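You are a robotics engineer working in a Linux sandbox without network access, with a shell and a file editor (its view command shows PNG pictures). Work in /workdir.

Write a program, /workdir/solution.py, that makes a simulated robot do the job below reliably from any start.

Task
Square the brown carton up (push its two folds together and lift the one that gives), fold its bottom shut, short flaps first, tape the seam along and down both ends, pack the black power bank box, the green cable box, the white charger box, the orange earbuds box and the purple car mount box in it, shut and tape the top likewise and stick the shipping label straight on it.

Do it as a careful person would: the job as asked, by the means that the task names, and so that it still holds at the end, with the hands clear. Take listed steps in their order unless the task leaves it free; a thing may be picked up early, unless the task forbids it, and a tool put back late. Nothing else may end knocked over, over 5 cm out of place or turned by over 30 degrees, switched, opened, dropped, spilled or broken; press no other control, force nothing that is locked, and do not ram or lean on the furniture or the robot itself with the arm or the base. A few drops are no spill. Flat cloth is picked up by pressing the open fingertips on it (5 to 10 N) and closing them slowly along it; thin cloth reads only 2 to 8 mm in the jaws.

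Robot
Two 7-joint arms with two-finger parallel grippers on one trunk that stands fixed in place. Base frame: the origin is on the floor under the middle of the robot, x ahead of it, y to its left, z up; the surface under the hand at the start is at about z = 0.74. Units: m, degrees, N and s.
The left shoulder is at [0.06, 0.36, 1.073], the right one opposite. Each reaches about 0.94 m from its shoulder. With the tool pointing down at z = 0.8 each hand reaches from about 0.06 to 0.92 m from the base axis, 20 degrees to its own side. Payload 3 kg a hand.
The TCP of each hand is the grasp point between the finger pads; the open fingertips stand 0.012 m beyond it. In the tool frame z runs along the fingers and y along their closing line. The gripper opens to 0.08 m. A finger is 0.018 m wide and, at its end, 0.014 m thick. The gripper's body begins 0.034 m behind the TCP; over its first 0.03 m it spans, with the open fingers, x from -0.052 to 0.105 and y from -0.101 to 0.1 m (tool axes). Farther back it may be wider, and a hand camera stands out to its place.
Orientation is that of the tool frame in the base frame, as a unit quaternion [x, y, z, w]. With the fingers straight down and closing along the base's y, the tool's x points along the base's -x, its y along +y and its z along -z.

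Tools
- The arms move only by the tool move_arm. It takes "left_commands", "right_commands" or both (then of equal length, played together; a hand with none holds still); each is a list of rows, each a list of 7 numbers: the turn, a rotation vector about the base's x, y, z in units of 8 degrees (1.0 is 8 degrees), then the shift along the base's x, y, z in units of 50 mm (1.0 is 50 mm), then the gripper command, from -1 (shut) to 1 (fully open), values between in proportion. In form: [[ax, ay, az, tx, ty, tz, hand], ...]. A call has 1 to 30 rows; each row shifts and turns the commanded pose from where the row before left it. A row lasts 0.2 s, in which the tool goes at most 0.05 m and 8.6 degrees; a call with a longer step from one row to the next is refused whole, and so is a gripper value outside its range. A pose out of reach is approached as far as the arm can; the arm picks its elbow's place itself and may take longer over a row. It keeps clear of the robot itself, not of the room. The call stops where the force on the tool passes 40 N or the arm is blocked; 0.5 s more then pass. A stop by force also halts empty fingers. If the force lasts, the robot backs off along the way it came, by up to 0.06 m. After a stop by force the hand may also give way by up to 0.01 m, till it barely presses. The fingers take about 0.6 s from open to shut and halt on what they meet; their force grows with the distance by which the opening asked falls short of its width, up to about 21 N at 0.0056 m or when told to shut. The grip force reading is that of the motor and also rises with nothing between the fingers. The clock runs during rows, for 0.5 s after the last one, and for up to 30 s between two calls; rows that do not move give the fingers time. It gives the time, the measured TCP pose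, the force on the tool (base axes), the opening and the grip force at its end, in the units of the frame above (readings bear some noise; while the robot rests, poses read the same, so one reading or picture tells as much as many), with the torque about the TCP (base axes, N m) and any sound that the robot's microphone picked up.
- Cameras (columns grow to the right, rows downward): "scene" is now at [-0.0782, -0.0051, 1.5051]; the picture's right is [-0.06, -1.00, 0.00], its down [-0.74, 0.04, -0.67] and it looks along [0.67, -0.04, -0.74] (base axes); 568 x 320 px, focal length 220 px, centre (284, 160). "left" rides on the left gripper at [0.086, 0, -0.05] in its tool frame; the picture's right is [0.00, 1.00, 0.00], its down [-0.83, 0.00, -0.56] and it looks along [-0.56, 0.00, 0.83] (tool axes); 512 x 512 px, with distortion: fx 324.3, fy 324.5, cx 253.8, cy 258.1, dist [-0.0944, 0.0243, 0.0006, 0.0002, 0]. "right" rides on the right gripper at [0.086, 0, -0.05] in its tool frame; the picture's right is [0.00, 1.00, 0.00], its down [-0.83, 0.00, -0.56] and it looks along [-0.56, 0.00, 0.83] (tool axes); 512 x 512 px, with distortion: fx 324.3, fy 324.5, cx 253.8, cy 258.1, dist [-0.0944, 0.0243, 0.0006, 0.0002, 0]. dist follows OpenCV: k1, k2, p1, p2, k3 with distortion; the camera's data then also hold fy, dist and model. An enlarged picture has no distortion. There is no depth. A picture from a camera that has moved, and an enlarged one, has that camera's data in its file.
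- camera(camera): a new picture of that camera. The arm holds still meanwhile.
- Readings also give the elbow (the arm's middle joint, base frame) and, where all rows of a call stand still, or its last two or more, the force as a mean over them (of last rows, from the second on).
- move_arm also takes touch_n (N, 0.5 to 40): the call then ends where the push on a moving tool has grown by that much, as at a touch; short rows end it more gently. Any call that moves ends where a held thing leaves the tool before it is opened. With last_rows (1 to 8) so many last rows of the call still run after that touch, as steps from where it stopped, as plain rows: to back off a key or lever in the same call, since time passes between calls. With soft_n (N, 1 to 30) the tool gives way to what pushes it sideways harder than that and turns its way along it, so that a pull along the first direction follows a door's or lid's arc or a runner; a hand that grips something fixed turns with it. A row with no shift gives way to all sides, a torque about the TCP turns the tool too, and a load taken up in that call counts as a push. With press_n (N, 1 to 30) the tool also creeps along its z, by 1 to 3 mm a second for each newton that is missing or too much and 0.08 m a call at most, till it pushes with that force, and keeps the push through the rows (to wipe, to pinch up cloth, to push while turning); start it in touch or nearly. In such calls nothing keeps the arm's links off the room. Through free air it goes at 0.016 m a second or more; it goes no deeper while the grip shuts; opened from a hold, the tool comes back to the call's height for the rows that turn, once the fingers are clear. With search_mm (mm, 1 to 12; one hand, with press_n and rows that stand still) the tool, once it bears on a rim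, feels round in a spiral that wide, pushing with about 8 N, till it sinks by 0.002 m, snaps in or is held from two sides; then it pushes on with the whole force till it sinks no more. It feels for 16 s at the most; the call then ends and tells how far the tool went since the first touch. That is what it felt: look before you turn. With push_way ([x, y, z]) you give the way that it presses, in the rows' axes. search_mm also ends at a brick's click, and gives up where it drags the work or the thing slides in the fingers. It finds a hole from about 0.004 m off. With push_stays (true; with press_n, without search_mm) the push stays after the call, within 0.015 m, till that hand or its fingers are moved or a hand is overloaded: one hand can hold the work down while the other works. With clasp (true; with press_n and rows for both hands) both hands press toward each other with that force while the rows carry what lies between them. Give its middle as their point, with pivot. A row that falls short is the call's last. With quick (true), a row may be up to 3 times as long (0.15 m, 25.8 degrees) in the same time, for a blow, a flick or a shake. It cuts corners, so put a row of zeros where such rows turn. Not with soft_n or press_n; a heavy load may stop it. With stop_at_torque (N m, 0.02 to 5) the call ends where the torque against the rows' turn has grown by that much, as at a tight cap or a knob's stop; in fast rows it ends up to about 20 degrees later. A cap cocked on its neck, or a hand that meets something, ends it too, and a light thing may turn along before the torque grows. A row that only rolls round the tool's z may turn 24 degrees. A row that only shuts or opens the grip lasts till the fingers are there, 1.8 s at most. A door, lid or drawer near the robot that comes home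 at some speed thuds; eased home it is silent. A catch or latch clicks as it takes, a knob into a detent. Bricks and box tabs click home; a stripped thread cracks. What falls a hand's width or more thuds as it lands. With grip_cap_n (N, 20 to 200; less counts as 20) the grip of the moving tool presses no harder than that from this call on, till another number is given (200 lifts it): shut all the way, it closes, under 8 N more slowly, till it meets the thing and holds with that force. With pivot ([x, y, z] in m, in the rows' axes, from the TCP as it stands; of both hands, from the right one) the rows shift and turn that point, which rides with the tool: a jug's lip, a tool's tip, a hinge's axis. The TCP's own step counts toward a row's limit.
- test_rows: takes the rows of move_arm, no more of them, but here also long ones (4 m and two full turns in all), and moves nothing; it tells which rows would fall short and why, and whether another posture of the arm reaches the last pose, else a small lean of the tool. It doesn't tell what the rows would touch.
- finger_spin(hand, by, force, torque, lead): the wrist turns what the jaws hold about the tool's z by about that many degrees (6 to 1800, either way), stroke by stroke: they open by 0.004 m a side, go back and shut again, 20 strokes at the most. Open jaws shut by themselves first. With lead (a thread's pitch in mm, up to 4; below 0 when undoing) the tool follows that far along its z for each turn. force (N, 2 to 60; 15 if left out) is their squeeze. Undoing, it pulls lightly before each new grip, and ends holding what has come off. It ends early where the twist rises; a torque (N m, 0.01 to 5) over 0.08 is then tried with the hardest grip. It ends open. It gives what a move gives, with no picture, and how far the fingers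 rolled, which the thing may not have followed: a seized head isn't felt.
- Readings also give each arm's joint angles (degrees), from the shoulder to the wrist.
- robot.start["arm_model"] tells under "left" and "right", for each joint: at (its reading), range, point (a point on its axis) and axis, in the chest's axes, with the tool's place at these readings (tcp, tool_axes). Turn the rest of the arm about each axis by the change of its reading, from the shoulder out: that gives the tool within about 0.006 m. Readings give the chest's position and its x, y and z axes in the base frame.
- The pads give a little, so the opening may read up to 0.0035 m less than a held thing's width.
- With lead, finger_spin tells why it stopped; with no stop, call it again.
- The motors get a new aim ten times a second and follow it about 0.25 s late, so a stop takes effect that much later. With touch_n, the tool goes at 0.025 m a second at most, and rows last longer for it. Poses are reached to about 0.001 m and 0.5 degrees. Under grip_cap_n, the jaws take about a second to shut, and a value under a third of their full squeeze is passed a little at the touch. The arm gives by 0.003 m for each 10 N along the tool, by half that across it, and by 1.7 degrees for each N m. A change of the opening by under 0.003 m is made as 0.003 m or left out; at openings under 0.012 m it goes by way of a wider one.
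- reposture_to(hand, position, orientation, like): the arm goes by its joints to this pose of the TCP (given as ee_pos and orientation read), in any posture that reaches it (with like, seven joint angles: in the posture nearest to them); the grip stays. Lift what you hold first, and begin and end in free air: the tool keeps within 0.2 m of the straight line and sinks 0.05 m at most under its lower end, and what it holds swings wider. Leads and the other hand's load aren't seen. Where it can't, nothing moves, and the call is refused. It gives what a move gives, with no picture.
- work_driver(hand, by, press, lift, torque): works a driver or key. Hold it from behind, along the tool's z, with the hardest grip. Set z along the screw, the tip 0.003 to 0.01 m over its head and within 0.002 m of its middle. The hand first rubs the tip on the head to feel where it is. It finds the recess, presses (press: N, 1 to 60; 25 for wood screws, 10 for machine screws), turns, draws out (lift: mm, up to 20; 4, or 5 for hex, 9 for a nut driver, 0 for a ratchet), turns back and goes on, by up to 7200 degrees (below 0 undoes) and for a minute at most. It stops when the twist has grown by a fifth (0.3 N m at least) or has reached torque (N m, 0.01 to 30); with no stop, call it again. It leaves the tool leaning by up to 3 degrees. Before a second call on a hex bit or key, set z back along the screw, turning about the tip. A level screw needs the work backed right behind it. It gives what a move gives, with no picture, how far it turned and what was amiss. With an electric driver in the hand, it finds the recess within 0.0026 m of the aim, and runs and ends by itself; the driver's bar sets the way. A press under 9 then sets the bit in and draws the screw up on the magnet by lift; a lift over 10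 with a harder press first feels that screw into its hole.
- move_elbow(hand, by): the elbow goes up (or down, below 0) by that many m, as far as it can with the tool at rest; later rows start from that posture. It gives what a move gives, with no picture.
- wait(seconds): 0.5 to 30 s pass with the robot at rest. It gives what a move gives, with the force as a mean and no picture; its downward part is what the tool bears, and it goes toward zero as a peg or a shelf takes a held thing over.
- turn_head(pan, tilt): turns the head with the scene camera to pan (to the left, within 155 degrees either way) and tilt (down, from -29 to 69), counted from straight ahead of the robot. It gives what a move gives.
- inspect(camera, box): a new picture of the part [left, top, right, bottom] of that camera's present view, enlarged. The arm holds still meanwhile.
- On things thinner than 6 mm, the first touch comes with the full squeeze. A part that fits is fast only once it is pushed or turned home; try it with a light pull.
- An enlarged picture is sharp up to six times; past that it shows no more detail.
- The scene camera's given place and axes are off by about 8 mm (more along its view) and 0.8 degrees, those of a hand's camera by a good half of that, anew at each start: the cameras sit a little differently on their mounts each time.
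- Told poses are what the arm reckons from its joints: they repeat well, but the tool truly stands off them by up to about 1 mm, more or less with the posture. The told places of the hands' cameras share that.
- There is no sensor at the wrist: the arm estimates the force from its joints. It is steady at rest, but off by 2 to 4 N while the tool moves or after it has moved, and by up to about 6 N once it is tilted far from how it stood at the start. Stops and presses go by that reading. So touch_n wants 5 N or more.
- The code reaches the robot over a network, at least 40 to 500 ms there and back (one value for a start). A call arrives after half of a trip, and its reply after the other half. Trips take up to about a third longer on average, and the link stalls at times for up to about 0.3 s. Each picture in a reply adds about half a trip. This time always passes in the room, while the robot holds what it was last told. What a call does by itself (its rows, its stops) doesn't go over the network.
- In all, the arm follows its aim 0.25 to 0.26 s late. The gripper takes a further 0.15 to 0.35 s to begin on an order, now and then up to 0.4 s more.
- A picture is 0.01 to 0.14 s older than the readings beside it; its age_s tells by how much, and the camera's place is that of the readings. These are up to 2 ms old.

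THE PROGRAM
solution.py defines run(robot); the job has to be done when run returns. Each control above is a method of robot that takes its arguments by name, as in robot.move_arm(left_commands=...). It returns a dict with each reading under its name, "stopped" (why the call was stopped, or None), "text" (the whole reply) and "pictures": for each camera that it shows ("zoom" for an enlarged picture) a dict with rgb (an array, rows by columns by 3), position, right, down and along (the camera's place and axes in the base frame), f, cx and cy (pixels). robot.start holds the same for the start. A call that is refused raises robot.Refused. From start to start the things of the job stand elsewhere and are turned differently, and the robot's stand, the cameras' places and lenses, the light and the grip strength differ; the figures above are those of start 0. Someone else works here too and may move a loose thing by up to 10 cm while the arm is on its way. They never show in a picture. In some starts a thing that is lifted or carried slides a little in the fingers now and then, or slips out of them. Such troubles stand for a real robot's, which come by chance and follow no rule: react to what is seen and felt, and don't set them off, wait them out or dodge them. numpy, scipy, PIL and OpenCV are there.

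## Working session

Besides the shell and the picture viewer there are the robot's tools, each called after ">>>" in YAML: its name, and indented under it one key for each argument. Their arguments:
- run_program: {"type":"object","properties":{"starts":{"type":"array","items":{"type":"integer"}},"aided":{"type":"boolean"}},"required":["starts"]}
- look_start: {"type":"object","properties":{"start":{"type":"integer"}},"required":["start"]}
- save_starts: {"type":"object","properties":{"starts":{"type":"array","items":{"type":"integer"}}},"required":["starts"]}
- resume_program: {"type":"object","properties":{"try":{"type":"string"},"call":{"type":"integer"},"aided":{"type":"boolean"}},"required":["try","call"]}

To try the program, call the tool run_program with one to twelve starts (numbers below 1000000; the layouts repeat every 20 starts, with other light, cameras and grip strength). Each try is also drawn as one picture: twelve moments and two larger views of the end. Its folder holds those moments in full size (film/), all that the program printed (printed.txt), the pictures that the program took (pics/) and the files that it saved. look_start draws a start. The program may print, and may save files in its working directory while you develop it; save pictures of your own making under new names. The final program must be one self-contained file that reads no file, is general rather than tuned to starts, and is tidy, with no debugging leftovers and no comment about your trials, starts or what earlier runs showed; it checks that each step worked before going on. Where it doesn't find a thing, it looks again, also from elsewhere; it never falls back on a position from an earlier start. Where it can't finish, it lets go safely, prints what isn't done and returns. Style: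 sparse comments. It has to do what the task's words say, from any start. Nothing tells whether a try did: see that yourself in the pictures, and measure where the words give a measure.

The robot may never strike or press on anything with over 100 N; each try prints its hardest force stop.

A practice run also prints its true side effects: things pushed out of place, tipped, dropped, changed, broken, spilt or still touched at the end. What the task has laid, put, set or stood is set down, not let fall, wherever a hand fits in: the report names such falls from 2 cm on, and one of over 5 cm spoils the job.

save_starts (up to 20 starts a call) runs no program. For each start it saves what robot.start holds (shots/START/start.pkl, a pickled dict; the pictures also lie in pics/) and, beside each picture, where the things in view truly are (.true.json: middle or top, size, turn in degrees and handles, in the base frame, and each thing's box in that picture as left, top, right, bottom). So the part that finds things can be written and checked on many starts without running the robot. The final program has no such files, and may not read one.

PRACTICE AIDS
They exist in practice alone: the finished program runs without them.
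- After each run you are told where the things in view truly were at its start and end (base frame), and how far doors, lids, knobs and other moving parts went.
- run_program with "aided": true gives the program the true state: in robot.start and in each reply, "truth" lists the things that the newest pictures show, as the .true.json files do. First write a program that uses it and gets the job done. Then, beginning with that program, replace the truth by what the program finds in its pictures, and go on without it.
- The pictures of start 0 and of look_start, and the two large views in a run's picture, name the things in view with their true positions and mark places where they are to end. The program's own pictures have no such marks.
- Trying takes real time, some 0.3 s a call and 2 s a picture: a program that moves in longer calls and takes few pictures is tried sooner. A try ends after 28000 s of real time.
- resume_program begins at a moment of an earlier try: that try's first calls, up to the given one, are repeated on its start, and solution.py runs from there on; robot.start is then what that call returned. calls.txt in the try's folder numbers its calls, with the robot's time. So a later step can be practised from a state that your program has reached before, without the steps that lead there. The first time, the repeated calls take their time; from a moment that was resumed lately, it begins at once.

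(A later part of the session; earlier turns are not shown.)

```bash
cd /workdir; cat dev/p1_core.py dev/p2_vision.py
```

```text
"""Squares up a flat carton, tapes its bottom, packs five boxes, tapes its top and labels it."""
from itertools import combinations, product

import cv2
import numpy as np
from scipy.optimize import least_squares
from scipy.spatial.transform import Rotation

HANDS = ('left', 'right')
SIDES = (1, -1)
X, Y, Z = np.eye(3)
inv, norm = np.linalg.inv, np.linalg.norm


class Stuck(Exception):
    """A step did not work."""


def sind(degrees):
    return np.sin(np.radians(degrees))


def cosd(degrees):
    return np.cos(np.radians(degrees))


def unit(v):
    v = np.asarray(v, float)
    return v / norm(v, axis=-1, keepdims=True)


def turn(axis, degrees):
    return Rotation.from_rotvec(unit(axis) * np.radians(degrees)).as_matrix()


def rotvec(R):
    return Rotation.from_matrix(R).as_rotvec(degrees=True)


def pose(p=(0, 0, 0), R=np.eye(3)):
    T = np.eye(4)
    T[:3, :3], T[:3, 3] = R, p
    return T


def flat(x, y, z, yaw):
    return pose([x, y, z], turn(Z, yaw))


def yaw_of(T):
    return np.degrees(np.arctan2(T[1, 0], T[0, 0]))


def aim(z, x):
    """Tool axes with the fingers along z and the camera's side toward x."""
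    z = unit(z)
    x = unit(x - z * np.dot(x, z))
    return np.column_stack([x, np.cross(z, x), z])


def at(T, p):
    return np.asarray(p, float) @ T[:3, :3].T + T[:3, 3]


def shifted(T, d):
    return pose(T[:3, 3] + d, T[:3, :3])


def raised(T, z):
    return shifted(T, max(0, z - T[2, 3]) * Z)


def about(point, axis, degrees):
    R = turn(axis, degrees)
    return pose(point - R @ point, R)


def between(A, B, t):
    R = Rotation.from_rotvec(t * rotvec(B[:3, :3] @ A[:3, :3].T), degrees=True).as_matrix()
    return pose(A[:3, 3] + t * (B[:3, 3] - A[:3, 3]), R @ A[:3, :3])


def apart(A, B):
    """Distance and angle between two poses."""
    return norm(A[:3, 3] - B[:3, 3]), norm(rotvec(A[:3, :3] @ B[:3, :3].T))


DOWN = aim(-Z, -X)
TIP = pose(-0.012 * Z)  # the TCP as seen from the fingertips


class Arm:
    """Kinematics of one arm."""
    REST = np.array([0, 15, 15, 120, 20, 65, -45.])
    WEIGHT = np.array([1, 0.3, 1.5, 0.2, 0.35, 0.5, 0.1])

    def __init__(self, model, chest):
        self.zero, self.range = np.array(model['at']), np.array(model['range'])
        self.points = at(chest, model['point'])
        self.axes = unit(model['axis']) @ chest[:3, :3].T
        self.tool = chest @ pose(model['tcp'], Rotation.from_matrix(np.array(model['tool_axes']).T).as_matrix())

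    def chain(self, q):
        T, points, axes = np.eye(4), [], []
        for p, a, d in zip(self.points, self.axes, q - self.zero):
            points.append(at(T, p))
            axes.append(T[:3, :3] @ a)
            T = T @ about(p, a, d)
        return T @ self.tool, np.array(points), np.array(axes)

    def solve(self, goal, seed):
        q = np.array(seed, float)
        for _ in range(60):
            T, points, axes = self.chain(q)
            miss = np.r_[goal[:3, 3] - T[:3, 3], 0.2 * np.radians(rotvec(goal[:3, :3] @ T[:3, :3].T))]
            J = np.vstack([np.cross(axes, T[:3, 3] - points).T, 0.2 * axes.T])
            free = np.linalg.svd(J)[2][-1]
            step = J.T @ np.linalg.solve(J @ J.T + 2e-4 * np.eye(6), miss)
            step += 0.5 * free * (free @ (self.WEIGHT * np.radians(self.REST - q)))
            q = np.clip(q + np.degrees(step) * min(1, 0.4 / np.abs(step).max()), *(self.range + [3, -3]).T)
            if np.abs(step).max() < 2e-3:
                break
        return q, norm(miss)

    def posture(self, goal):
        tries = [self.solve(goal, [0, 20, 20, 120, bend, 65, roll]) for bend in (10, 70) for roll in (-150, -45, 60)]
        return min(tries, key=lambda t: 1e7 * max(t[1] - 0.002, 0) + self.WEIGHT @ (t[0] - self.REST) ** 2)[0]


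class Rig:
    """Leads both hands by poses instead of rows."""

    def __init__(self, robot):
        self.robot, self.now = robot, robot.start
        chest = pose(self.now['chest position'], np.array(self.now['chest axes']).T)
        self.arms = {h: Arm(self.now['arm_model'][h], chest) for h in HANDS}
        self.cmd, self.idle, self.heard = {}, {}, ''
        self.opening = {h: 0.08 for h in HANDS}
        self.settle(*HANDS)

    def call(self, name, **arguments):
        try:
            reply = getattr(self.robot, name)(**arguments)
        except self.robot.Refused as why:
            raise Stuck(f'{name} was refused ({why})')
        if 'left_ee_pos' in reply:
            self.now = reply
        return reply

    def tcp(self, h):
        return pose(self.now[h + '_ee_pos'], Rotation.from_quat(self.now[h + '_orientation']).as_matrix())

    def joints(self, h):
        return np.array(self.now[h + '_joint angles'])

    def gap(self, h):
        return self.now[h + '_finger_gap']

    def load(self, h):
        """The force on a hand, counted from its last rest in free air."""
        return np.array(self.now[h + '_contact_force']) - self.idle[h]

    def settle(self, *hands):
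        for h in hands:
            self.cmd[h], self.idle[h] = self.tcp(h), np.array(self.now[h + '_contact_force'])

    def move(self, left=None, right=None, speed=0.22, spin=38, grip=None, rest=0, free=False, **options):
        """Plays a pose or a list of poses for each hand; free says that they end in free air."""
        ways = {h: w if isinstance(w, list) else [w] for h, w in zip(HANDS, (left, right)) if w is not None}
        self.opening.update(grip or {})
        for h in grip or {}:
            ways.setdefault(h, [self.cmd[h]])
        rows, last = {h: [] for h in ways}, {h: self.cmd[h] for h in ways}
        for i in range(max(map(len, ways.values()))):
            goal = {h: w[min(i, len(w) - 1)] for h, w in ways.items()}
            n = int(np.ceil(max(max(d / speed, a / spin, 0.01) for d, a in (apart(goal[h], last[h]) for h in ways)) / 0.2 - 1e-6))
            for h in ways:
                step = np.r_[rotvec(goal[h][:3, :3] @ last[h][:3, :3].T) / 8, (goal[h] - last[h])[:3, 3] / 0.05]
                rows[h] += [(step / n).tolist()] * n
            last = goal
        rows = {h: [row + [self.opening[h] / 0.04 - 1] for row in rows[h] + [[0.0] * 6] * max(rest, free)] for h in ways}
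        self.heard = ''
        for k in range(0, max(map(len, rows.values())), 30):
            reply = self.call('move_arm', **{h + '_commands': rows[h][k:k + 30] for h in ways}, **options)
            self.heard += f"{reply.get('heard') or ''} "
            trouble = reply['stopped'] or next((reply[key] for key in reply if 'out of reach' in key), None)
            if trouble:
                self.cmd.update({h: self.tcp(h) for h in ways})
                raise Stuck(trouble)
        self.cmd.update(last)
        if free:
            self.settle(*ways)

    def one(self, h, way, **options):
        self.move(**{h: way}, **options)

    def pairs(self, make, *way, **options):
        self.move(*[[make(s, *w) for w in way] for s in SIDES], **options)

    def grip(self, rest=0, **openings):
        self.move(grip=openings, rest=rest)

    def swing(self, h, goal, over):
        """Poses up to a height, across while the wrist turns as its joints would, and down to the goal."""
        arm, a, b = self.arms[h], raised(self.cmd[h], over), raised(goal, over)
        q0, q1 = self.joints(h), arm.posture(goal)
        across = [pose(between(a, b, t)[:3, 3], arm.chain(q0 + t * (q1 - q0))[0][:3, :3]) for t in np.arange(1, 6) / 6]
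        return [a, *across, b, goal]

    def go(self, left=None, right=None, over=0, **options):
        self.move(*[None if T is None else self.swing(h, T, over) for h, T in zip(HANDS, (left, right))], free=True, **options)

    def repose(self, h, T, like):
        q = self.arms[h].solve(T, like)[0]
        self.call('reposture_to', hand=h, position=T[:3, 3].tolist(), like=q.tolist(),
                  orientation=Rotation.from_matrix(T[:3, :3]).as_quat().tolist())
        self.settle(h)

    def park(self, *hands):
        """Takes empty hands up and out to their sides, and the arms back to their plain posture."""
        homes = {h: pose([0.42, s * 0.38, 1.13], DOWN) for h, s in zip(HANDS, SIDES) if h in hands}
        try:
            self.go(**homes, over=1.06, speed=0.24)
        except Stuck:
            self.move(**{h: raised(self.cmd[h], 1.12) for h in hands}, free=True)
        for h, T in homes.items():
            plain = self.arms[h].posture(T)
            if np.abs(self.joints(h) - plain).max() > 15:
                self.repose(h, T, plain)

    def bear(self, h, T, way, force, most=0.009):
        """Goes to T and on along way till the hand presses with about that force."""
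        self.one(h, T, speed=0.05, rest=2)
        gone = 0
        while (lack := force + self.load(h) @ way) > 2:
            if gone >= most:
                raise Stuck(f'the {h} hand finds nothing to press on')
            gone += min(lack / 2800, 0.003)
            self.one(h, shifted(T, gone * way), speed=0.03, rest=2)
from p1_core import *

TABLE = 0.74
END, SIDE, HINGE, TOP = 0.1138, 0.0787, 0.077, 0.0025
ROLLER = np.array([0.1415, -0.0505, 0])
BOXES = {'black power bank box': (0.056, 0.1, 0.028), 'green cable box': (0.042, 0.1, 0.024),
         'white charger box': (0.052, 0.07, 0.034), 'orange earbuds box': (0.052, 0.052, 0.03),
         'purple car mount box': (0.05, 0.062, 0.034)}


class Eyes(Rig):
    pass
```

```bash
cd /workdir; cat dev/p3_job.py
```

```text
from p2_vision import *

SKEW = -10  # the carton's turn while it is folded, packed and taped at its far end
PITCH = 27  # the lean of the hand that packs
# for each box: the hand's roll when it lets go, and the height of what it is laid on
STOWAGE = {'black power bank box': (22, 0), 'green cable box': (-18, 0.008), 'white charger box': (0, -0.003),
           'orange earbuds box': (22, 0.03), 'purple car mount box': (0, 0.03)}


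class Job(Eyes):
    """K is the carton's frame: at the middle of its upper rim, x along the seam."""

    def local(self, T, d):
        return shifted(T, self.K[:3, :3] @ d)

    def squeeze(self, across):
        return (self.load('left') - self.load('right')) @ across / 2

    # ---- squaring up

    def centre_blank(self):
        def press(s, C, z):
            return C @ pose([0, -0.075 + s * 0.12, z + 0.0235 - 0.0015 * s], aim(-Z, s * Y))

        goal = flat(self.edge + 0.13, self.side + 0.045, TABLE, 0)
        self.go(*[press(s, self.blank, 0.1) for s in SIDES], over=0.95, grip=dict(left=0.04, right=0.04))
        for _ in range(4):
            self.see_blank()
            C = self.blank
            distance, angle = apart(C, goal)
            if distance < 0.012 and angle < 3:
                return
            self.pairs(press, (C, 0.1), (C, 0.012), speed=0.15, free=True)
            self.pairs(press, (C, -0.003), speed=0.04, rest=2)
            self.pairs(press, *[(between(C, goal, t), -0.003) for t in (0.25, 0.5, 0.75, 1)], speed=0.06, rest=1)
            self.pairs(press, (goal, 0.1), free=True)
            self.blank = goal
        raise Stuck('the flat carton does not slide to a free place')

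    def open_blank(self):
        C, tight = self.blank, -0.001

        def folds(s, opened, rolled, slid=0, out=0, up=0):
            """A finger's side on one of the two folds, while the tube opens and rolls over its right fold."""
            if s > 0:
                p = [0, 0.218 * cosd(rolled), 0.218 * sind(rolled) + 0.004]
                tilt, deep = max(0, opened - rolled - 37), 0.0095
            else:
                p = [0, -0.149 * cosd(opened - rolled), 0.149 * sind(opened - rolled) + 0.003]
                tilt = np.interp(opened, [10, 30], [-6, 0]) + max(0, rolled - 35)
                deep = np.interp(opened, [14, 45], [0.0115, 0.006])
            p = np.add(p, [-0.01, -0.108 + 0.127 * slid + s * (out + tight * (opened < 65)), up])
            return C @ pose(p, turn(X, -s * tilt) @ aim(-Z, s * Y)) @ pose([0.009, 0, -deep])

        self.pairs(folds, (0, 0, 0, 0.01, 0.07), (0, 0, 0, 0.01, 0.012), speed=0.15, free=True)
        self.pairs(folds, (0, 0, 0, 0.01), (0, 0), speed=0.03, rest=2)
        while (lack := 8.5 - self.squeeze(C[:3, 1])) > 1.2 and tight > -0.006:
            tight -= min(lack / 2700, 0.002)
            self.pairs(folds, (0, 0), speed=0.03, rest=2)
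        self.pairs(folds, (8, 8), (14, 11), (22, 13), speed=0.04, rest=2)
        if self.squeeze(C[:3, 1]) < 5:
            raise Stuck('the fingers slid off the folds')
        self.pairs(folds, (30, 15), (38, 17), (45, 19), (53, 22), (60, 24), (70, 27), (80, 30), (90, 34), (98, 38, 0.1),
                   (106, 43, 0.2), (114, 48, 0.3), (122, 53, 0.4), (130, 57, 0.5), (134, 60, 0.5), speed=0.065, rest=20)
        self.pairs(folds, (125, 63, 0.6), (115, 67, 0.7), (105, 71, 0.85), (96, 74, 1), (88, 76, 1), speed=0.07, rest=1)
        self.move(shifted(self.cmd['left'], 0.05 * Y), shifted(self.cmd['right'], -0.03 * Y), speed=0.04)
        self.move(shifted(self.cmd['left'], [0, 0.04, 0.02]), shifted(self.cmd['right'], [0, -0.01, 0.14]), free=True)
        self.see_tube(C @ pose([0, -0.061, END]))

    def clasp(self, s, frame, grasp, out):
        """A hand whose fingertips meet a long wall."""
        x, z, roll, pitch = grasp
        return frame @ pose([x, s * (SIDE + out), z], turn(Y, roll) @ turn(X, s * pitch) @ aim(-s * Y, Z)) @ TIP

    def tumble(self, begin, end, grasp, reach, lift):
        """Clasps the carton and turns it a quarter round its short axis, top away from the robot."""
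        def way(t):
            T = between(begin, end, t)
            T[2, 3] = TABLE + reach[0] * cosd(90 * t) + reach[1] * sind(90 * t) + lift
            return T @ pose(R=turn(Y, 90 * t))

        self.pairs(self.clasp, (begin, grasp, 0.022), speed=0.1, free=True)
        self.pairs(self.clasp, (begin, grasp, 0.004), speed=0.05)
        for out in (-0.005, -0.007, -0.009):
            self.pairs(self.clasp, (begin, grasp, out), speed=0.02, rest=2)
            if self.squeeze(begin[:3, 1]) > 6:
                break
        else:
            raise Stuck('the carton is not between the hands')
        final = end @ pose(R=turn(Y, 90))
        self.pairs(self.clasp, *[(way(t), grasp, out) for t in np.linspace(0, 1, 13)], speed=0.1, rest=1)
        self.pairs(self.clasp, (final, grasp, out), speed=0.03, rest=2)
        self.pairs(self.clasp, (final, grasp, 0.035), speed=0.04, free=True)

    def stand_up(self):
        begin, grasp = self.tube, (-0.005, 0.045, -90, 0)
        near = [self.clasp(1, begin, grasp, 0.11), self.clasp(-1, begin, grasp, 0.03)]
        self.move(*[[shifted(T, 0.05 * Z), T] for T in near], grip=dict(left=0.06, right=0.06))
        end = flat(self.edge + 0.12, self.lane, TABLE + 0.127, SKEW)
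        self.tumble(begin, end, grasp, (END, 0.127), 0.015)
        self.K, self.flaps = end @ pose(0.05 * Z), [0, 0, 0, 0]
        self.see_carton()

    # ---- folding

    def fold_shorts(self):
        def hand(s, x, z):
            lean = about(np.array([-s * (x - 0.047), 0, z]), Y, -7 if s > 0 else 2)
            return self.K @ lean @ pose([-s * x, 0, z], aim(-Z, s * Y)) @ TIP

        self.go(*[hand(s, 0.142, 0.103) for s in SIDES], over=self.K[2, 3] + 0.143, grip=dict(left=0, right=0))
        self.pairs(hand, (0.142, 0.06), (0.131, 0.06), speed=0.1)
        for gap in (0.03, 0.055, 0.08):
            self.grip(left=gap, right=gap)
        self.pairs(hand, (0.121, 0.044), (0.116, 0.029), (0.116, 0.009), (0.12, 0.001), (0.127, -0.004), (0.127, -0.018),
                   speed=0.06, rest=12)
        self.pairs(hand, (0.127, 0.1))
        self.move(*[self.local(self.cmd[h], [0, s * 0.17, 0.02]) for h, s in zip(HANDS, SIDES)], free=True)
        self.flaps[2:] = 64, 64
        self.see_carton()
        if min(self.flaps[2:]) < 45:
            raise Stuck('a short flap stays up')

    def fold_longs(self):
        def tips(z):
            return self.K @ pose([0, 0.04, z], aim(-Z, Y)) @ TIP

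        def right(a, lift=0, r=0.0725):
            off = np.interp(a, [35, 50, 60, 70, 80, 90], [0, 0.002, 0.0036, 0.006, 0.007, 0.003])
            tilt = np.interp(a, [0, 35, 50, 60, 70, 80, 90], [12, 34, 38, 42, 45, 48, 50])
            p = [0.085, r * sind(a) - off * cosd(a) - HINGE, r * cosd(a) + off * sind(a) + lift]
            return self.K @ pose(p, aim([0, sind(tilt), -cosd(tilt)], -Y)) @ TIP

        def left(a, lift=0):
            r = np.interp(a, [50, 90], [0.0725, 0.077])
            return self.K @ pose([-0.07, HINGE - r * sind(a), r * cosd(a) + lift], DOWN) @ TIP

        rest = self.flaps[1] - 1
        self.move([self.local(tips(0.12), 0.13 * Y), tips(0.1)], [self.local(right(rest, 0.05), -0.1 * Y), right(rest, 0.03)],
                  grip=dict(left=0.08, right=0), free=True)
        self.move([tips(0.04), tips(-0.007)], speed=0.08, rest=2)
        self.move(right=[right(a) for a in np.linspace(rest, 35, 9)], speed=0.04, rest=1)
        self.move([tips(0.01), self.local(tips(0.1), [-0.04, 0.003, 0]), self.local(tips(0.1), [-0.06, 0.12, 0.01])])
        self.move(right=[right(a) for a in range(40, 91, 5)] + [right(90, r=0.066)], speed=0.05, rest=1)
        self.go(self.local(left(self.flaps[0], 0.035), 0.1 * Y), grip=dict(left=0))
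        self.move(left(self.flaps[0], 0.035), free=True)
        self.flaps[1:] = 90, 90, 90
        self.see_carton()
        rest = self.flaps[0]
        self.move([left(rest, 0.015)] + [left(a) for a in np.linspace(rest, 84, 13)] + [left(90, 0.002)], speed=0.045, rest=1)
        self.grip(left=0.02, rest=2)
        self.cmd['left'] = self.tcp('left')
        self.bear('left', left(90, 0.001), -Z, 10)
        self.move(right=[self.local(self.cmd['right'], d) for d in ([0, -0.02, 0.03], [0, -0.15, 0.09])], speed=0.15, free=True)
        self.flaps[0] = 90
        self.see_carton()
        if min(self.flaps) < 80:
            raise Stuck('a long flap stays up')

    # ---- taping

    def in_hand(self, droop=None):
        """The TCP in the gun's frame."""
        return pose(self.held, turn(Y, -(self.droop if droop is None else droop)) @ DOWN)

    def gun(self, x, z, lean, twist=0, frame=None, droop=None):
        """The TCP for a roller at x, z, a handle that leans toward +x, and a gun that has twisted so far in the jaws."""
        R = np.column_stack([-Z, X, -Y]) @ turn(Z, -lean)
        G = (self.K if frame is None else frame) @ pose([x, 0, z], R) @ pose(-ROLLER)
        return G @ about(self.held, Z, -twist) @ self.in_hand(droop)

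    def take_gun(self):
        def grasp(roll):
            return self.G @ pose(self.held, turn(X, roll) @ self.in_hand()[:3, :3])

        self.park('right')
        self.held, self.droop = np.array([-0.033, -0.0165, 0.006]), -9
        self.go(right=shifted(grasp(-10), 0.1 * Z), over=self.K[2, 3] + 0.1, grip=dict(right=0.055))
        self.see_gun()
        self.move(right=[shifted(grasp(-10), 0.08 * Z), grasp(-10)], speed=0.1)
        self.move(grip=dict(right=0), rest=5, grip_cap_n=22)
        self.move(right=shifted(grasp(0), 0.1 * Z), speed=0.06, rest=1)
        if abs(self.gap('right') - 0.022) > 0.004:
            raise Stuck('the tape gun is not in the hand')
        self.move(right=shifted(grasp(0), 0.24 * Z))
        spot = flat(np.clip(self.G[0, 3], 0.52, 0.6), self.G[1, 3] - 0.02, TABLE, -45)

        def stand(z, droop):
            return self.gun(0, 0, -10, frame=spot @ pose(z * Z, turn(X, -22)), droop=droop)

        self.go(right=stand(0.08, 0))
        self.see_held_gun()
        for _ in range(3):
            if self.droop < -5:
                break
            # the gun sags in the jaws: stand it on its roller and turn the hand back
            self.move(right=stand(0.032, self.droop), speed=0.1, free=True)
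            self.bear('right', stand(0.018, self.droop), -Z, 8)
            pressed = self.cmd['right'] @ inv(stand(0, self.droop))
            self.move(right=pressed @ stand(0, -8), spin=25, rest=2)
            self.move(right=stand(0.06, -8), speed=0.06, free=True)
            self.droop = -9
            self.see_held_gun()
        self.move(right=stand(self.K[2, 3] - TABLE + 0.06, self.droop))
        self.move(right=self.gun(0.16, 0.05, 15), free=True)
        self.see_held_gun()

    def track(self, *marks, speed=0.035):
        """Leads the roller through marks: x and z on the carton, its normal there, lean, twist and clearance."""
        way = []
        for mark in marks:
            a, b = self.mark, np.r_[mark, [0] * (6 - len(mark))]
            n = int(max(abs(b - a)[2] / 15, abs(b - a)[3] / 5)) + 1
            for x, z, normal, lean, twist, clear in np.linspace(a, b, n + 1)[1:]:
                way.append(self.gun(x + (0.01 + clear) * sind(normal), z + (0.01 + clear) * cosd(normal), lean, twist))
            self.mark = b
        self.move(right=way, speed=speed, spin=26, rest=2)
        return self.heard

    def twist(self):
        return max(0, self.gap('right') - self.slack) / 0.00031

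    def tape_far_end(self):
        self.mark = np.array([END, -0.058, 90, 45, 0, 0.016])
        self.move(right=[self.gun(0.15, 0.02, 45), self.gun(END + 0.026, -0.058, 45)], speed=0.1, free=True)
        self.slack = self.gap('right')
        for twist in np.arange(2, 9):
            self.track((END, -0.058, 90, 45, twist))
            if self.twist() > 1:
                break
        self.track((END, -0.04, 90, 45, twist + 1.5))
        self.track((END, TOP, 90, 40, twist + 4))
        self.track((END, TOP, 90, 35, twist + 4, 0.002), (END, TOP, 30, 25, 2, 0.012), (END - 0.007, TOP, 0, 25, 0, 0.014))

    def tape_first_stretch(self):
        self.settle('right')
        self.see_held_gun()
        twist = self.twist()
        self.track((END - 0.007, TOP, 0, 25, twist, 0.012), (END - 0.007, TOP, 0, 25, twist, -0.002))
        self.track((END - 0.025, TOP, 0, 25, -2, -0.001))
        self.track((0.03, TOP, 0, 22, -3.5))
        self.track((0.03, TOP, 0, 22, -3.5, 0.004), (0.036, TOP, 0, 20, 0, 0.012))

    def side_press(self, z):
        return self.K @ pose([0, 0.06, z + 0.005], aim([0, -sind(25), -cosd(25)], Y)) @ TIP

    def make_room(self):
        """Slides the half-taped carton away from the trunk and moves the left hand off the seam."""
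        hold = self.K @ pose([-0.07, 0, 0], DOWN) @ TIP
        self.move(shifted(hold, 0.014 * Z), speed=0.06)
        self.move(grip=dict(left=0.06), rest=2, free=True)
        self.bear('left', hold, -Z, 12)
        goal = flat(min(0.62, self.edge + 0.275), min(0.07, self.side + 0.07), self.K[2, 3], 0)
        way = [between(self.K, goal, t) @ inv(self.K) for t in (0.33, 0.67, 1)]
        self.move(*[[T @ self.cmd[h] for T in way] for h in HANDS], speed=0.06, rest=2)
        self.K = goal
        self.move([shifted(self.cmd['left'], 0.04 * Z), self.local(self.cmd['left'], [0, 0.13, 0.04])])
        self.go(self.local(self.side_press(0.04), [-0.03, 0.07, 0]), grip=dict(left=0.07))
        self.see_carton()
        self.move(self.side_press(0.015), speed=0.12, free=True)
        self.bear('left', self.side_press(0), -Z, 14)
        self.settle('right')
        self.see_held_gun()

    def tape_near_end(self):
        self.track((0.05, TOP, 0, 22, 0, 0.012), (0.05, TOP, 0, 22, -2.5))
        self.track((-0.095, TOP, 0, 25, -4))
        self.track((-END, TOP, 0, 22, -4.3), (-END, TOP, -45, 8, -5.3), (-END, TOP, -90, -8, -6.3))
        self.track((-END, -0.005, -90, -22, -7), (-END, -0.012, -90, -38, -7.7))
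        self.track((-END, -0.022, -90, -60, -8.7), (-END, -0.032, -90, -66, -9.7))
        self.track((-END, -0.06, -90, -62, -12))
        for lean in (-52, -47, -43, -39, -35):
            if 'snap' in self.track((-END, -0.06, -90, lean, -12)):
                break
        self.move(right=[self.gun(-0.15, -0.055, -40, -6), self.gun(-0.15, 0.04, -35, -6)], speed=0.1, free=True)
        self.move([self.side_press(0.04), self.local(self.side_press(0.12), 0.1 * Y)], free=True)

    def return_gun(self):
        G = shifted(self.gun_home, 0.02 * Y)
        spot = G @ self.in_hand(3)
        self.move(right=self.local(self.cmd['right'], [0.1, -0.15, 0.03]))
        self.go(right=shifted(spot, 0.12 * Z), over=self.K[2, 3] + 0.13)
        self.move(right=shifted(spot, 0.07 * Z), speed=0.1)
        self.move(right=spot, speed=0.04, rest=3)
        self.grip(right=0.05, rest=3)
        self.move(right=shifted(spot, 0.12 * Z), speed=0.1, free=True)
        self.G = G
        self.see_gun()
        self.park(*HANDS)
        self.see_carton()

    # ---- packing

    def flip(self):
        begin, grasp = self.K @ pose(-0.05 * Z), (-0.06, 0.008, -20, 0)
        self.go(*[self.clasp(s, begin, grasp, 0.05) for s in SIDES], over=1.0, grip=dict(left=0.06, right=0.06))
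        middle = flat(self.edge + 0.2, self.lane, TABLE + END, 0)
        self.tumble(begin, middle, grasp, (0.127, END), 0.012)
        self.pairs(self.clasp, *[(middle, (-0.06 * t, 0.06 - 0.01 * t, 70 - 160 * t, 8 * t), 0.035) for t in np.linspace(0, 1, 5)])
        end = flat(self.edge + 0.105, self.lane, TABLE + 0.0525, SKEW)
        self.tumble(middle, end, (-0.06, 0.05, -90, 8), (END, 0.0525), 0.012)
        self.move(*[self.local(self.cmd[h], [0, s * 0.03, 0.15]) for h, s in zip(HANDS, SIDES)], free=True)
        self.K, self.flaps = end @ pose(0.0505 * Z), [0, 0, 0, 0]
        self.see_carton()

    def splay(self):
        def hand(s, a, lift=0):
            r, tilt = 0.062, np.interp(a, [-18, 0, 40], [17, 10, 0])
            p = [0, s * (0.068 + r * sind(a) - 0.002 * cosd(a)), r * cosd(a) + 0.002 * sind(a) + lift]
            return self.K @ pose(p, turn(X, -s * tilt) @ aim(-Z, s * Y)) @ TIP

        self.go(*[hand(s, -18, 0.045) for s in SIDES], over=0.98, grip=dict(left=0.06, right=0.06))
        self.pairs(hand, (-18,), speed=0.1)
        self.pairs(hand, *[(a,) for a in range(-10, 71, 10)], speed=0.05, rest=5)
        self.pairs(hand, (35, 0.01), (30, 0.07), speed=0.1)
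        self.park(*HANDS)
        self.flaps[:2] = -34, -34
        self.see_carton()
        if max(self.flaps[:2]) > -24:
            raise Stuck('a long flap stays in the way')

    def in_carton(self, roll, z):
        return self.K @ pose([0.064 * sind(roll), 0.018, z - 0.095], turn(Y, -roll) @ turn(X, PITCH) @ aim(-Z, Y))

    def pack(self, name):
        (width, _, height), (roll, level) = BOXES[name], STOWAGE[name]
        far = 1 if self.boxes[name][0, 3] > 0.6 else -1
        hold = pose(0.002 * Z, turn(Y, -far * PITCH) @ aim(-Z, far * X))
        self.go(shifted(self.boxes[name] @ hold, 0.07 * Z), over=0.985, grip=dict(left=0.08))
        self.see_box(name)
        grasp = self.boxes[name] @ hold
        self.move([shifted(grasp, 0.06 * Z), grasp], speed=0.1)
        self.grip(left=0, rest=2)
        self.move(shifted(grasp, 0.03 * Z), speed=0.08)
        self.go(self.in_carton(0, 0.23), over=0.985)
        self.see_held_box(name)
        if abs(self.gap('left') - width) > 0.006:
            raise Stuck(f'the {name} is not in the hand')
        z = level + 0.002 + (height + 0.002) * cosd(roll) + width / 2 * abs(sind(roll))
        self.move(self.in_carton(0, z + 0.04), speed=0.12)
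        self.move([self.in_carton(roll * k, z + 0.04 - 0.03 * k) for k in (0.33, 0.67, 1)] + [self.in_carton(roll, z)],
                  speed=0.05, spin=25, rest=1)
        self.grip(left=0.08 if roll else width + 0.012, rest=1)
        if roll:
            # the hand's body keeps it from the end walls, so opening jaws push the box there
            top, low = max(level, 0) + height, level + 0.028 if level > 0.02 else 0.027
            self.move([self.in_carton(roll * k, top + 0.033) for k in (1, 0.5, 0)], speed=0.06, spin=25)
            self.grip(left=0)
            back = -np.sign(roll) * 10
            self.move([self.in_carton(back, top + 0.025), self.in_carton(back, low), self.in_carton(0, low)], speed=0.05)
            for gap in (0.022, 0.044, 0.066):
                self.grip(left=gap)
        self.move(self.in_carton(0, 0.23), grip=dict(left=0.05) if roll else None, speed=0.15, free=True)
        self.see_packed(name)

    def unsplay(self):
        def hand(s, y, z):
            return self.K @ pose([0, s * y, z], aim(-Z, s * Y)) @ TIP

        self.go(*[hand(s, 0.15, 0.1) for s in SIDES], over=0.98, grip=dict(left=0.06, right=0.06))
        self.pairs(hand, (0.15, 0.048), (0.135, 0.048), speed=0.1)
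        self.pairs(hand, (0.088, 0.05), (0.079, 0.05), speed=0.04, rest=5)
        self.pairs(hand, (0.12, 0.05), (0.13, 0.12), speed=0.1, free=True)
        self.flaps[:2] = -7, -7
        self.see_carton()

    # ---- labelling

    @staticmethod
    def pinch(frame, y, z, pitch):
        return frame @ pose([-0.05, y, z], aim([0, cosd(pitch), -sind(pitch)], -X))

    def take_label(self):
        self.see_label()
        L = self.label
        self.move(right=pose([0.45, -0.5, 1.1], DOWN), grip=dict(right=0.04))
        self.repose('right', self.pinch(L, -0.08, 0.12, 35), [-40, 20, 0, 120, 35, 90, -70])
        self.move(right=self.pinch(L, -0.08, 0.001, 35), free=True)
        self.see_label()
        L = self.label
        self.move(right=[self.pinch(L, -0.08, 0.001, 35), self.pinch(L, -0.031, 0.001, 35), self.pinch(L, -0.031, 0.011, 31)],
                  speed=0.04, rest=1)
        self.grip(right=0, rest=3)
        self.move(right=self.pinch(L, -0.031, 0.06, 25), speed=0.04)
        self.move(right=self.pinch(L, -0.031, 0.14, 6), speed=0.1, rest=1)

    def stick_label(self):
        S = self.K @ pose([0, -0.03, TOP])

        def thumb(x, z):
            return S @ pose([x, 0, z], DOWN) @ TIP

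        self.move(right=[self.pinch(S, -0.06, 0.11, 6), self.pinch(S, -0.031, 0.05, 6)], free=True)
        self.go(thumb(0.04, 0.11), over=0.98, grip=dict(left=0.04))
        F = S @ inv(self.see_held_label(S))
        self.move(right=[self.pinch(F, -0.031, 0.05, 6), self.pinch(F, -0.031, 0.025, 6)], speed=0.03, rest=1)
        self.move(thumb(0.04, 0.012), speed=0.1)
        self.bear('left', thumb(0.04, 0), -Z, 8)
        down = at(inv(S), self.cmd['left'][:3, 3])[2] - 0.012
        self.move(right=self.pinch(F, -0.031, 0.031, 6), grip=dict(right=0.012), speed=0.01, rest=2)
        self.move(right=self.pinch(F, -0.065, 0.031, 6), speed=0.03, rest=1)
        self.move(right=self.pinch(F, -0.17, 0.1, 10))
        for gap, stations in ((0.04, (0.046, 0.023, 0, -0.023, -0.046)), (0.012, (-0.046, -0.015, 0.015, 0.046))):
            self.move(shifted(self.cmd['left'], 0.012 * Z), speed=0.06)
            self.grip(left=gap)
            for x in stations:
                self.move([thumb(x, 0.01), thumb(x, down)], speed=0.05, rest=2)
                self.move(thumb(x, 0.01), speed=0.06)
        self.move(thumb(0.03, 0.16), grip=dict(left=0.08), free=True)
        self.see_stuck_label(S)
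        self.park(*HANDS)

    def steps(self):
        seal = [self.take_gun, self.tape_far_end, self.tape_first_stretch, self.make_room, self.tape_near_end, self.return_gun]
        return [self.survey, self.centre_blank, self.open_blank, self.stand_up, self.fold_shorts, self.fold_longs, *seal,
                self.flip, self.splay, *[lambda name=name: self.pack(name) for name in STOWAGE],
                self.fold_shorts, self.unsplay, self.fold_longs, *seal, self.take_label, self.stick_label]
```

```bash
cd /workdir; cat dev/aided.py; cat solution.py; cat dev/lg
```

```text
"""Dev only: logging, checkpoints, and perception replaced by the truth."""
import pickle, sys, traceback, time
from p3_job import *
from vis0 import project
from PIL import Image

class Logged:
    spy = False
    def __init__(self, robot):
        self.calls, self.truth, self.events = 0, {}, []
        self.file = open('log.txt', 'a')
        if 'arm_model' not in robot.start:
            s0 = pickle.load(open('/workdir/shots/0/start.pkl', 'rb'))
            for k in ('arm_model', 'chest position', 'chest axes'): robot.start.setdefault(k, s0[k])
        self.note(robot.start)
        super().__init__(robot)

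    def log(self, *a, loud=False):
        print(*a, file=self.file, flush=True)
        if loud: print(*a)

    def event(self, text):
        self.events.append(text); self.log('   !!', text)

    def note(self, r):
        for t in r.get('truth') or []:
            self.truth[t['name']] = dict(t, call=self.calls)

    def call(self, name, **kw):
        self.calls += 1
        try:
            r = super().call(name, **kw)
        except Stuck:
            self.calls -= 1; raise
        self.note(r)
        if name == 'reposture_to': self.log(f'#{self.calls} repose', kw['hand'], np.round(kw['like']).astype(int).tolist(), np.round(self.joints(kw['hand'])).astype(int).tolist(), r['stopped'])
        extra = {k: str(v)[:150] for k, v in r.items() if not k.startswith(('left_', 'right_', 'chest', 'head', 'left joints', 'right joints', 'stopped in', 'stops so')) and k not in ('time', 'text', 'pictures', 'truth', 'heard', 'camera', 'zoom') and v}
        if extra: self.log('   extra', extra)
        if r.get('heard') and not set(r['heard'].replace(',', ' ').split()) <= {'rip', 'snap'}: self.event(f"#{self.calls} heard {r['heard']}")
        return r

    def move(self, left=None, right=None, **kw):
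        ways = {h: w[-1] if isinstance(w, list) else w for h, w in zip(HANDS, (left, right)) if w is not None}
        for h in kw.get('grip') or {}: ways.setdefault(h, self.cmd[h])
        idle = dict(self.idle)
        try:
            super().move(left, right, **kw)
        finally:
            f = sys._getframe(1)
            while f.f_code.co_name in ('pairs', 'one', 'go', 'grip', 'track', 'move'): f = f.f_back
            o = f"#{self.calls} t{self.now['time']:.0f} {f.f_code.co_name}:{f.f_lineno}"
            for h, goal in ways.items():
                T = self.tcp(h); e = np.round((T - goal)[:3, 3] * 1000).astype(int)
                F = np.array(self.now[h + '_contact_force']) - idle[h]
                o += f" | {h[0]} {np.round(T[:3, 3], 3).tolist()} e{e.tolist()} {apart(T, goal)[1]:.0f}d F{np.round(F, 1).tolist()} g{self.gap(h) * 1000:.1f}"
                if kw.get('free') or sys.exc_info()[0]: o += ' q' + str(np.round(self.joints(h)).astype(int).tolist())
            self.log(o.replace(', ', ','), self.heard.strip())

    def track(self, *marks, **kw):
        heard = super().track(*marks, **kw)
        o = f"      mark {np.round(self.mark, 4).tolist()} M{self.now['right_moment'][1]} tw{self.twist():.1f} {heard}"
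        if self.spy:
            self.shot('right'); G, g = self.true_gun()
            o += f" true {np.round(at(inv(self.K) @ G, ROLLER), 4).tolist()} tw{np.degrees(np.arcsin(g[0, 1])):.1f} dr{np.degrees(np.arcsin(g[0, 2])):.1f} u{g[0, 3]:.4f}"
        self.log(o)
        return heard

    def true_gun(self):
        t = self.truth['red tape gun']; T = self.tcp('right')
        c, h = np.array(t['centre']), np.array(t['handles'][0]); v = T[:3, 1]
        u = unit(c - h - 0.0164 * v)
        for _ in range(3):
            v = unit(v - u * (u @ v)); u = unit(c - h - 0.0164 * v)
        v = unit(v - u * (u @ v))
        G = pose(c, np.column_stack([u, v, np.cross(u, v)]))
        return G, inv(G) @ T

    def shot(self, cam, name=None, box=None):
        r = self.call('camera', camera=cam) if box is None else self.call('inspect', camera=cam, box=[int(b) for b in box])
        p = list(r['pictures'].values())[0]
        if name: Image.fromarray(p['rgb']).save(name + '.png')
        return p

    def peek(self, name, centre, half=0.25):
        if 'scene0' not in self.__dict__: self.scene0 = {k: v for k, v in self.robot.start['pictures']['scene'].items() if k != 'rgb'}
        cam = self.scene0
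        c = project(cam, centre); s = half * cam['f'] / norm(centre - cam['position'])
        return self.shot('scene', name, [max(0, c[0] - s * 1.775), max(0, c[1] - s), min(568, c[0] + s * 1.775), min(320, c[1] + s)])

    def lookpose(self, cam, target, down):
        cam = np.array(cam, float); a = unit(np.array(target) - cam)
        dn = unit(np.array(down, float) - a * (np.dot(down, a))); r = np.cross(dn, a)
        R = Rotation.from_matrix(np.array([r, dn, a]).T @ np.array([[0, 1, 0], [-.827, 0, -.562], [-.562, 0, .827]])).as_matrix()
        return pose(cam - R @ [0.086, 0, -0.05], R)

    def views(self, name):
        K = self.K
        self.peek(name + '_near', at(K, [-0.03, 0, -0.03]), 0.14)
        self.go(K @ pose([0.095, 0.12, 0.08], aim(-Z, unit([1, 0.7, 0]))), over=K[2, 3] + 0.16)
        p = self.shot('left'); c = project(p, at(K, [0.1, 0, -0.02]))
        self.shot('left', name + '_far', [c[0] - 110, c[1] - 110, c[0] + 110, c[1] + 110])

    def carton(self):
        o = ''
        for n, t in self.truth.items():
            if n.startswith('brown') and t['call'] > self.calls - 3:
                s = ''.join(w[0] for w in n.split()[2:]) if 'back' not in n else 'B' + ''.join(w[0] for w in n.split()[3:])
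                o += f" {s}={t['now']:.0f}" if 'now' in t else f" [{s} {t.get('centre', t.get('top'))} y{t.get('yaw')} t{t.get('tilt')}]"
        self.log('   carton', o)

    def save(self, name):
        pickle.dump({k: v for k, v in self.__dict__.items() if k not in ('robot', 'arms', 'file')}, open(f'ck_{name}.pkl', 'wb'))
        self.log(f'== checkpoint {name} call {self.calls}')

    def load_state(self, run, name):
        self.__dict__.update(pickle.load(open(f'/workdir/runs/{run}/ck_{name}.pkl', 'rb')))

    def chain(self, first=0, last=99):
        for k, step in list(enumerate(self.steps()))[first:last + 1]:
            self.stage = k
            self.save(f's{k}')
            self.log('=====', k, step.__name__, time.strftime('%H:%M:%S'))
            try:
                step()
            except Exception as e:
                self.log('' if isinstance(e, Stuck) else traceback.format_exc()[-700:])
                self.log('FAILED', k, step.__name__, repr(e)[:200], self.events, loud=True); return False
        self.save(f's{k + 1}')
        self.log('DONE', self.events, loud=True)
        return True


class Aided(Logged, Job):
    noise = 0.0008
    def jitter(self, T):
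        r = np.random.default_rng(self.calls).normal(size=3) * self.noise
        return T @ flat(r[0], r[1], 0, r[2] * 400)

    def record(self, tag, cams=('scene', 'left', 'right'), centre=None, half=0.17, **more):
        pics, first = [], self.calls
        for cam in cams:
            p = dict(self.peek(None, self.K[:3, 3] if centre is None else centre, half) if cam == 'scene' else self.shot(cam))
            p['cam'], p['tcp'] = cam, np.eye(4) if cam == 'scene' else self.tcp(cam)
            pics.append(p)
        state = dict(tag=tag, stage=self.stage, pics=pics, truth={n: t for n, t in self.truth.items() if t['call'] > first}, tcp={h: self.tcp(h) for h in HANDS},
                     joints={h: self.joints(h) for h in HANDS}, gap={h: self.gap(h) for h in HANDS}, **more)
        pickle.dump(state, open(f'rec_{first:03d}_{tag}.pkl', 'wb'))
        return state['truth']

    def moved(self, name, old, new, limit=0.012):
        d, a = apart(old, new)
        if d > limit or a > 6: self.event(f'{self.stage}: {name} moved {d:.3f} {a:.0f}')

    def true_box(self, name):
        t = self.truth[name]
        return flat(*t['centre'][:2], t['foot_top_z'][1], t['yaw'] + 90)

    def survey(self):
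        def view(s, x, y, z, yaw, pitch): return pose([x, s * y, z], turn(Z, -s * yaw) @ turn(Y, pitch) @ DOWN)
        self.pairs(view, (0.38, 0.45, 1.15, 0, 0), free=True); self.record('survey', HANDS)
        for c in ([0.6, 0.25, 0.76], [0.6, -0.25, 0.76], [0.85, 0.05, 0.85]):
            self.record('survey', ['scene'], np.array(c), 0.2)
        for v in [(0.58, 0.33, 1.07, 170, 15), (0.55, 0.3, 1.05, 90, 25), (0.5, 0.3, 1.05, 45, -15), (0.52, 0.3, 1.05, 0, 25), (0.38, 0.2, 1.15, 0, 0)]:
            self.go(view(1, *v), view(-1, *v)); self.record('survey', HANDS)
        t = self.truth
        self.edge = 0.28 + 0.05 * round((t['black power bank box']['centre'][0] - 0.39) / 0.05)
        self.side = 0.05 * round((t['black power bank box']['centre'][1] - 0.25) / 0.05)
        self.G = self.gun_home = flat(*t['red tape gun']['centre'], t['red tape gun']['yaw'])
        self.blank = flat(*t['brown carton']['centre'][:2], TABLE, t['brown carton']['yaw'] + 90)
        self.boxes = {n: self.true_box(n) for n in BOXES}
        self.label = flat(*t['shipping label']['centre'], t['shipping label']['yaw'] + 90)
        self.lane = np.clip(0, self.side - 0.08, self.side - 0.02)
        self.log('edge', self.edge, 'side', self.side, loud=True)

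    def see_blank(self):
        self.record('blank', centre=self.blank[:3, 3], half=0.22, guess=self.blank); t = self.truth['brown carton']
        old, self.blank = self.blank, self.jitter(flat(*t['centre'][:2], TABLE, t['yaw'] + 90))
        self.moved('blank', old, self.blank)

    def see_tube(self, guess):
        self.record('tube', centre=guess[:3, 3], guess=guess); self.carton()
        self.tube = guess
        if abs(self.truth['brown carton']['tilt'] - 68) > 10: raise Stuck('tube not open')

    def see_carton(self, cams=('scene', 'left', 'right')):
        seen = self.record('carton', cams, guess=self.K, flaps=list(self.flaps)); self.carton()
        old, z = self.K, self.K[2, 3]
        if 'brown carton inside' in seen:
            t = seen['brown carton inside']
            self.K = flat(*t['top'][:2], z, (t['yaw'] + 90) % 180 - 90)
        elif 'brown carton' in seen:
            t = seen['brown carton']; F = flat(*t['centre'][:2], z, (t['yaw'] + 90) % 180 - 90)
            self.K = F @ pose([0, -0.076 * np.sign((inv(old) @ F)[1, 3]), 0])
        for n, f in seen.items():
            if n.endswith('flap'):
                c = at(inv(self.K), f.get('centre', f.get('top')))
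                if ('bottom' in n) == (z > 0.88):
                    self.flaps[(0 if c[1] > 0 else 1) if 'back' in n or 'front' in n else (2 if c[0] < 0 else 3)] = f['now']
        self.log('   flaps', self.flaps, 'moved', np.round((inv(old) @ self.K)[:2, 3], 4), round(yaw_of(self.K) - yaw_of(old), 1))
        self.moved('carton', old, self.K, 0.02)
        self.K = self.jitter(self.K)

    def see_gun(self):
        self.record('gun', ['scene', 'right'], self.G[:3, 3], guess=self.G); t = self.truth['red tape gun']
        old, self.G = self.G, self.jitter(flat(*t['centre'], t['yaw'])); self.moved('gun', old, self.G)
        self.log('   gun', t['centre'], t['yaw'], t['tilt'])

    def see_held_gun(self):
        self.record('heldgun', ['scene', 'right'], at(self.tcp('right') @ inv(self.in_hand()), [0, 0, 0]), 0.19, held=self.held, droop=self.droop)
        G, g = self.true_gun()
        self.held, self.droop = g[:3, 3], np.degrees(np.arcsin(g[0, 2]))
        self.log('   held', np.round(self.held, 4), round(self.droop, 1))

    def see_box(self, name):
        self.record('box', ['left'], name=name, guess=self.boxes[name])
        old, self.boxes[name] = self.boxes[name], self.jitter(self.true_box(name)); self.moved(name, old, self.boxes[name])

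    def see_held_box(self, name):
        self.record('heldbox', ['left'], name=name)
        self.log('   in hand', np.round(at(inv(self.tcp('left')), self.truth[name]['centre']), 3), self.truth[name]['tilt'])

    def see_packed(self, name):
        self.see_carton(('scene', 'left')); t = self.truth[name]
        self.log('   packed', name, np.round(at(inv(self.K), t['centre']) + 0.095 * Z, 3).tolist(), round(t['yaw'] - yaw_of(self.K)), t['tilt'])

    def see_label(self):
        self.record('label', ['scene', 'right'], self.label[:3, 3], 0.12, guess=self.label); t = self.truth['shipping label']
        old, self.label = self.label, self.jitter(flat(*t['centre'], t['yaw'] + 90)); self.moved('label', old, self.label)

    def see_held_label(self, S):
        self.record('heldlabel', ['scene', 'left'], half=0.12, S=S); t = self.truth['shipping label']
        off = inv(S) @ flat(*t['centre'], t['yaw'] + 90); self.log('   label off', np.round(off[:3, 3], 3), yaw_of(off), t['tilt'])
        return flat(*off[:2, 3], 0, yaw_of(off))

    def see_stuck_label(self, S):
        self.record('stucklabel', ['scene', 'left'], half=0.12, S=S); t = self.truth['shipping label']
        self.log('   label', np.round(at(inv(self.K), t['centre']), 3), round(t['yaw'] + 90 - yaw_of(self.K), 1), t['tilt'], loud=True)
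import sys; sys.path.insert(0,'/workdir/dev')
from aided import *
def run(robot):
    b = Aided(robot)
    if b.chain():
        try: b.views('v')
        except Stuck as e: print(e)
#!/bin/bash
# lg run first last [grep]
sed -n "/^===== $2 /,/^===== $(( $3 + 1 )) /p" /workdir/runs/$1/log.txt | grep -v '^== check' | grep -E "${4:-.}" | cut -c1-${W:-230}
```

```bash
cd /workdir; for s in 21 22 25 26 27 30 31 32 43 44 55 57; do echo "## $s"; grep -E '^edge|FAILED|DONE|!!' runs/090_start$s/log.txt | grep -v 'FAILED' | cut -c1-150 | tr '\n' ';' | cut -c1-900; echo; done; ls runs/090_start21 | head -30; ls runs/090_start21 | wc -l
```

```text
## 21
edge 0.33 side 0.0;DONE [];

## 22
edge 0.43000000000000005 side 0.1;   !! 15: carton moved 0.013 12;

## 25
edge 0.33 side 0.0;DONE [];

## 26
edge 0.48000000000000004 side 0.1;

## 27
edge 0.43000000000000005 side 0.0;

## 30
edge 0.33 side 0.0;

## 31
edge 0.43000000000000005 side 0.05;

## 32
edge 0.33 side 0.05;DONE [];

## 43
edge 0.38 side -0.05;

## 44
edge 0.48000000000000004 side 0.1;   !! #319 heard thud;

## 55
edge 0.43000000000000005 side 0.15000000000000002;

## 57
edge 0.28 side 0.0;DONE [];

calls.txt
ck_s0.pkl
ck_s1.pkl
ck_s10.pkl
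ck_s11.pkl
ck_s12.pkl
ck_s13.pkl
ck_s14.pkl
ck_s15.pkl
ck_s16.pkl
ck_s17.pkl
ck_s18.pkl
ck_s19.pkl
ck_s2.pkl
ck_s20.pkl
ck_s21.pkl
ck_s22.pkl
ck_s23.pkl
ck_s24.pkl
ck_s25.pkl
ck_s26.pkl
ck_s27.pkl
ck_s28.pkl
ck_s29.pkl
ck_s3.pkl
ck_s30.pkl
ck_s4.pkl
ck_s5.pkl
ck_s6.pkl
ck_s7.pkl
98
```

```bash
cd /workdir; W=200 dev/lg 090_start27 6 6 | tail -22; echo; W=200 dev/lg 090_start43 22 22 | tail -22; echo;  W=200 dev/lg 090_start44 22 22 | tail -22
```

```text
===== 6 take_gun 19:44:45
#86 t137 park:223 | r [0.421,-0.379,1.13] e[1,1,0] 0d F[2.6,0.8,0.2] g0.0 q[-26,-38,19,143,12,73,-14] 
#87 t140 take_gun:178 | r [0.608,-0.322,0.875] e[0,0,0] 0d F[-1.0,-2.0,0.0] g55.2 q[-24,24,31,119,-29,53,19] 
   gun [0.639, -0.301, 0.769] 8.0 0
#90 t143 take_gun:180 | r [0.609,-0.323,0.774] e[0,0,-1] 0d F[-0.5,0.2,1.6] g55.2 
#91 t146 take_gun:181 | r [0.609,-0.322,0.776] e[1,0,1] 0d F[-0.6,0.7,5.5] g24.0 
#92 t148 take_gun:182 | r [0.608,-0.322,0.875] e[0,0,0] 1d F[-1.3,1.7,-4.4] g22.0 
#93 t150 take_gun:185 | r [0.608,-0.322,1.014] e[0,0,-1] 0d F[0.2,0.6,-3.5] g22.0 
   extra {'stopped': 'stopped in row 16 (right hand): the held thing left the tool; the commanded pose is now the measured one'}
#94 t154 take_gun:191 | r [0.632,-0.295,0.997] e[-13,-15,10] 51d F[-0.2,0.0,1.2] g12.4 q[-50,14,46,125,60,52,20] 
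FAILED 6 take_gun Stuck('stopped in row 16 (right hand): the held thing left the tool; the commanded pose is now the measured one') []

===== 22 take_gun 20:03:53
#311 t521 park:223 | r [0.42,-0.38,1.13] e[0,0,0] 0d F[0.4,1.2,0.3] g0.0 q[-22,-38,16,144,10,73,-12] 
#312 t524 take_gun:178 | r [0.57,-0.374,0.875] e[0,1,0] 1d F[-1.6,0.0,0.3] g54.7 q[-23,17,24,129,-26,46,8] 
   gun [0.598, -0.35, 0.769] 13.0 0
#315 t526 take_gun:180 | r [0.57,-0.374,0.776] e[0,0,1] 0d F[1.8,0.5,0.4] g54.7 
#316 t529 take_gun:181 | r [0.569,-0.374,0.776] e[0,0,1] 0d F[0.6,-0.4,3.0] g24.5 
   extra {'stopped': 'stopped in row 10 (right hand): the held thing left the tool; the commanded pose is now the measured one'}
#317 t532 take_gun:182 | r [0.57,-0.374,0.875] e[1,0,0] 0d F[0.2,-0.4,0.1] g0.0 q[-31,18,30,129,-15,46,-3] 
FAILED 22 take_gun Stuck('stopped in row 10 (right hand): the held thing left the tool; the commanded pose is now the measured one') []

===== 22 take_gun 20:04:50
#310 t528 park:223 | r [0.42,-0.382,1.13] e[0,-2,0] 0d F[0.7,-2.0,0.4] g0.0 q[-135,47,142,142,-28,80,22] 
#311 repose right [-12, -36, 8, 144, 5, 72, -8] [-12, -36, 8, 144, 5, 72, -8] None
#312 t537 take_gun:178 | r [0.654,-0.236,0.874] e[0,-1,-1] 0d F[0.2,-0.4,0.2] g54.6 q[-2,31,18,106,-22,57,19] 
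   gun [0.681, -0.214, 0.769] 11.0 0
#315 t539 take_gun:180 | r [0.652,-0.236,0.776] e[1,1,1] 0d F[-1.3,0.6,0.4] g54.6 
#316 t542 take_gun:181 | r [0.652,-0.237,0.776] e[0,0,1] 1d F[-0.2,0.7,3.7] g24.2 
#317 t545 take_gun:182 | r [0.652,-0.238,0.875] e[0,-1,0] 0d F[-0.9,0.9,-4.8] g21.8 
#318 t546 take_gun:185 | r [0.652,-0.237,1.015] e[0,0,0] 0d F[0.1,0.6,-4.1] g21.8 
   extra {'stopped': 'stopped in row 18 (right hand): the held thing left the tool; the commanded pose is now the measured one'}
   !! #319 heard thud
#319 t551 take_gun:191 | r [0.648,-0.205,0.993] e[3,-12,6] 39d F[-0.3,3.4,-0.5] g0.0 q[-31,15,37,125,84,46,16] thud
FAILED 22 take_gun Stuck('stopped in row 18 (right hand): the held thing left the tool; the commanded pose is now the measured one') ['#319 heard thud']
```

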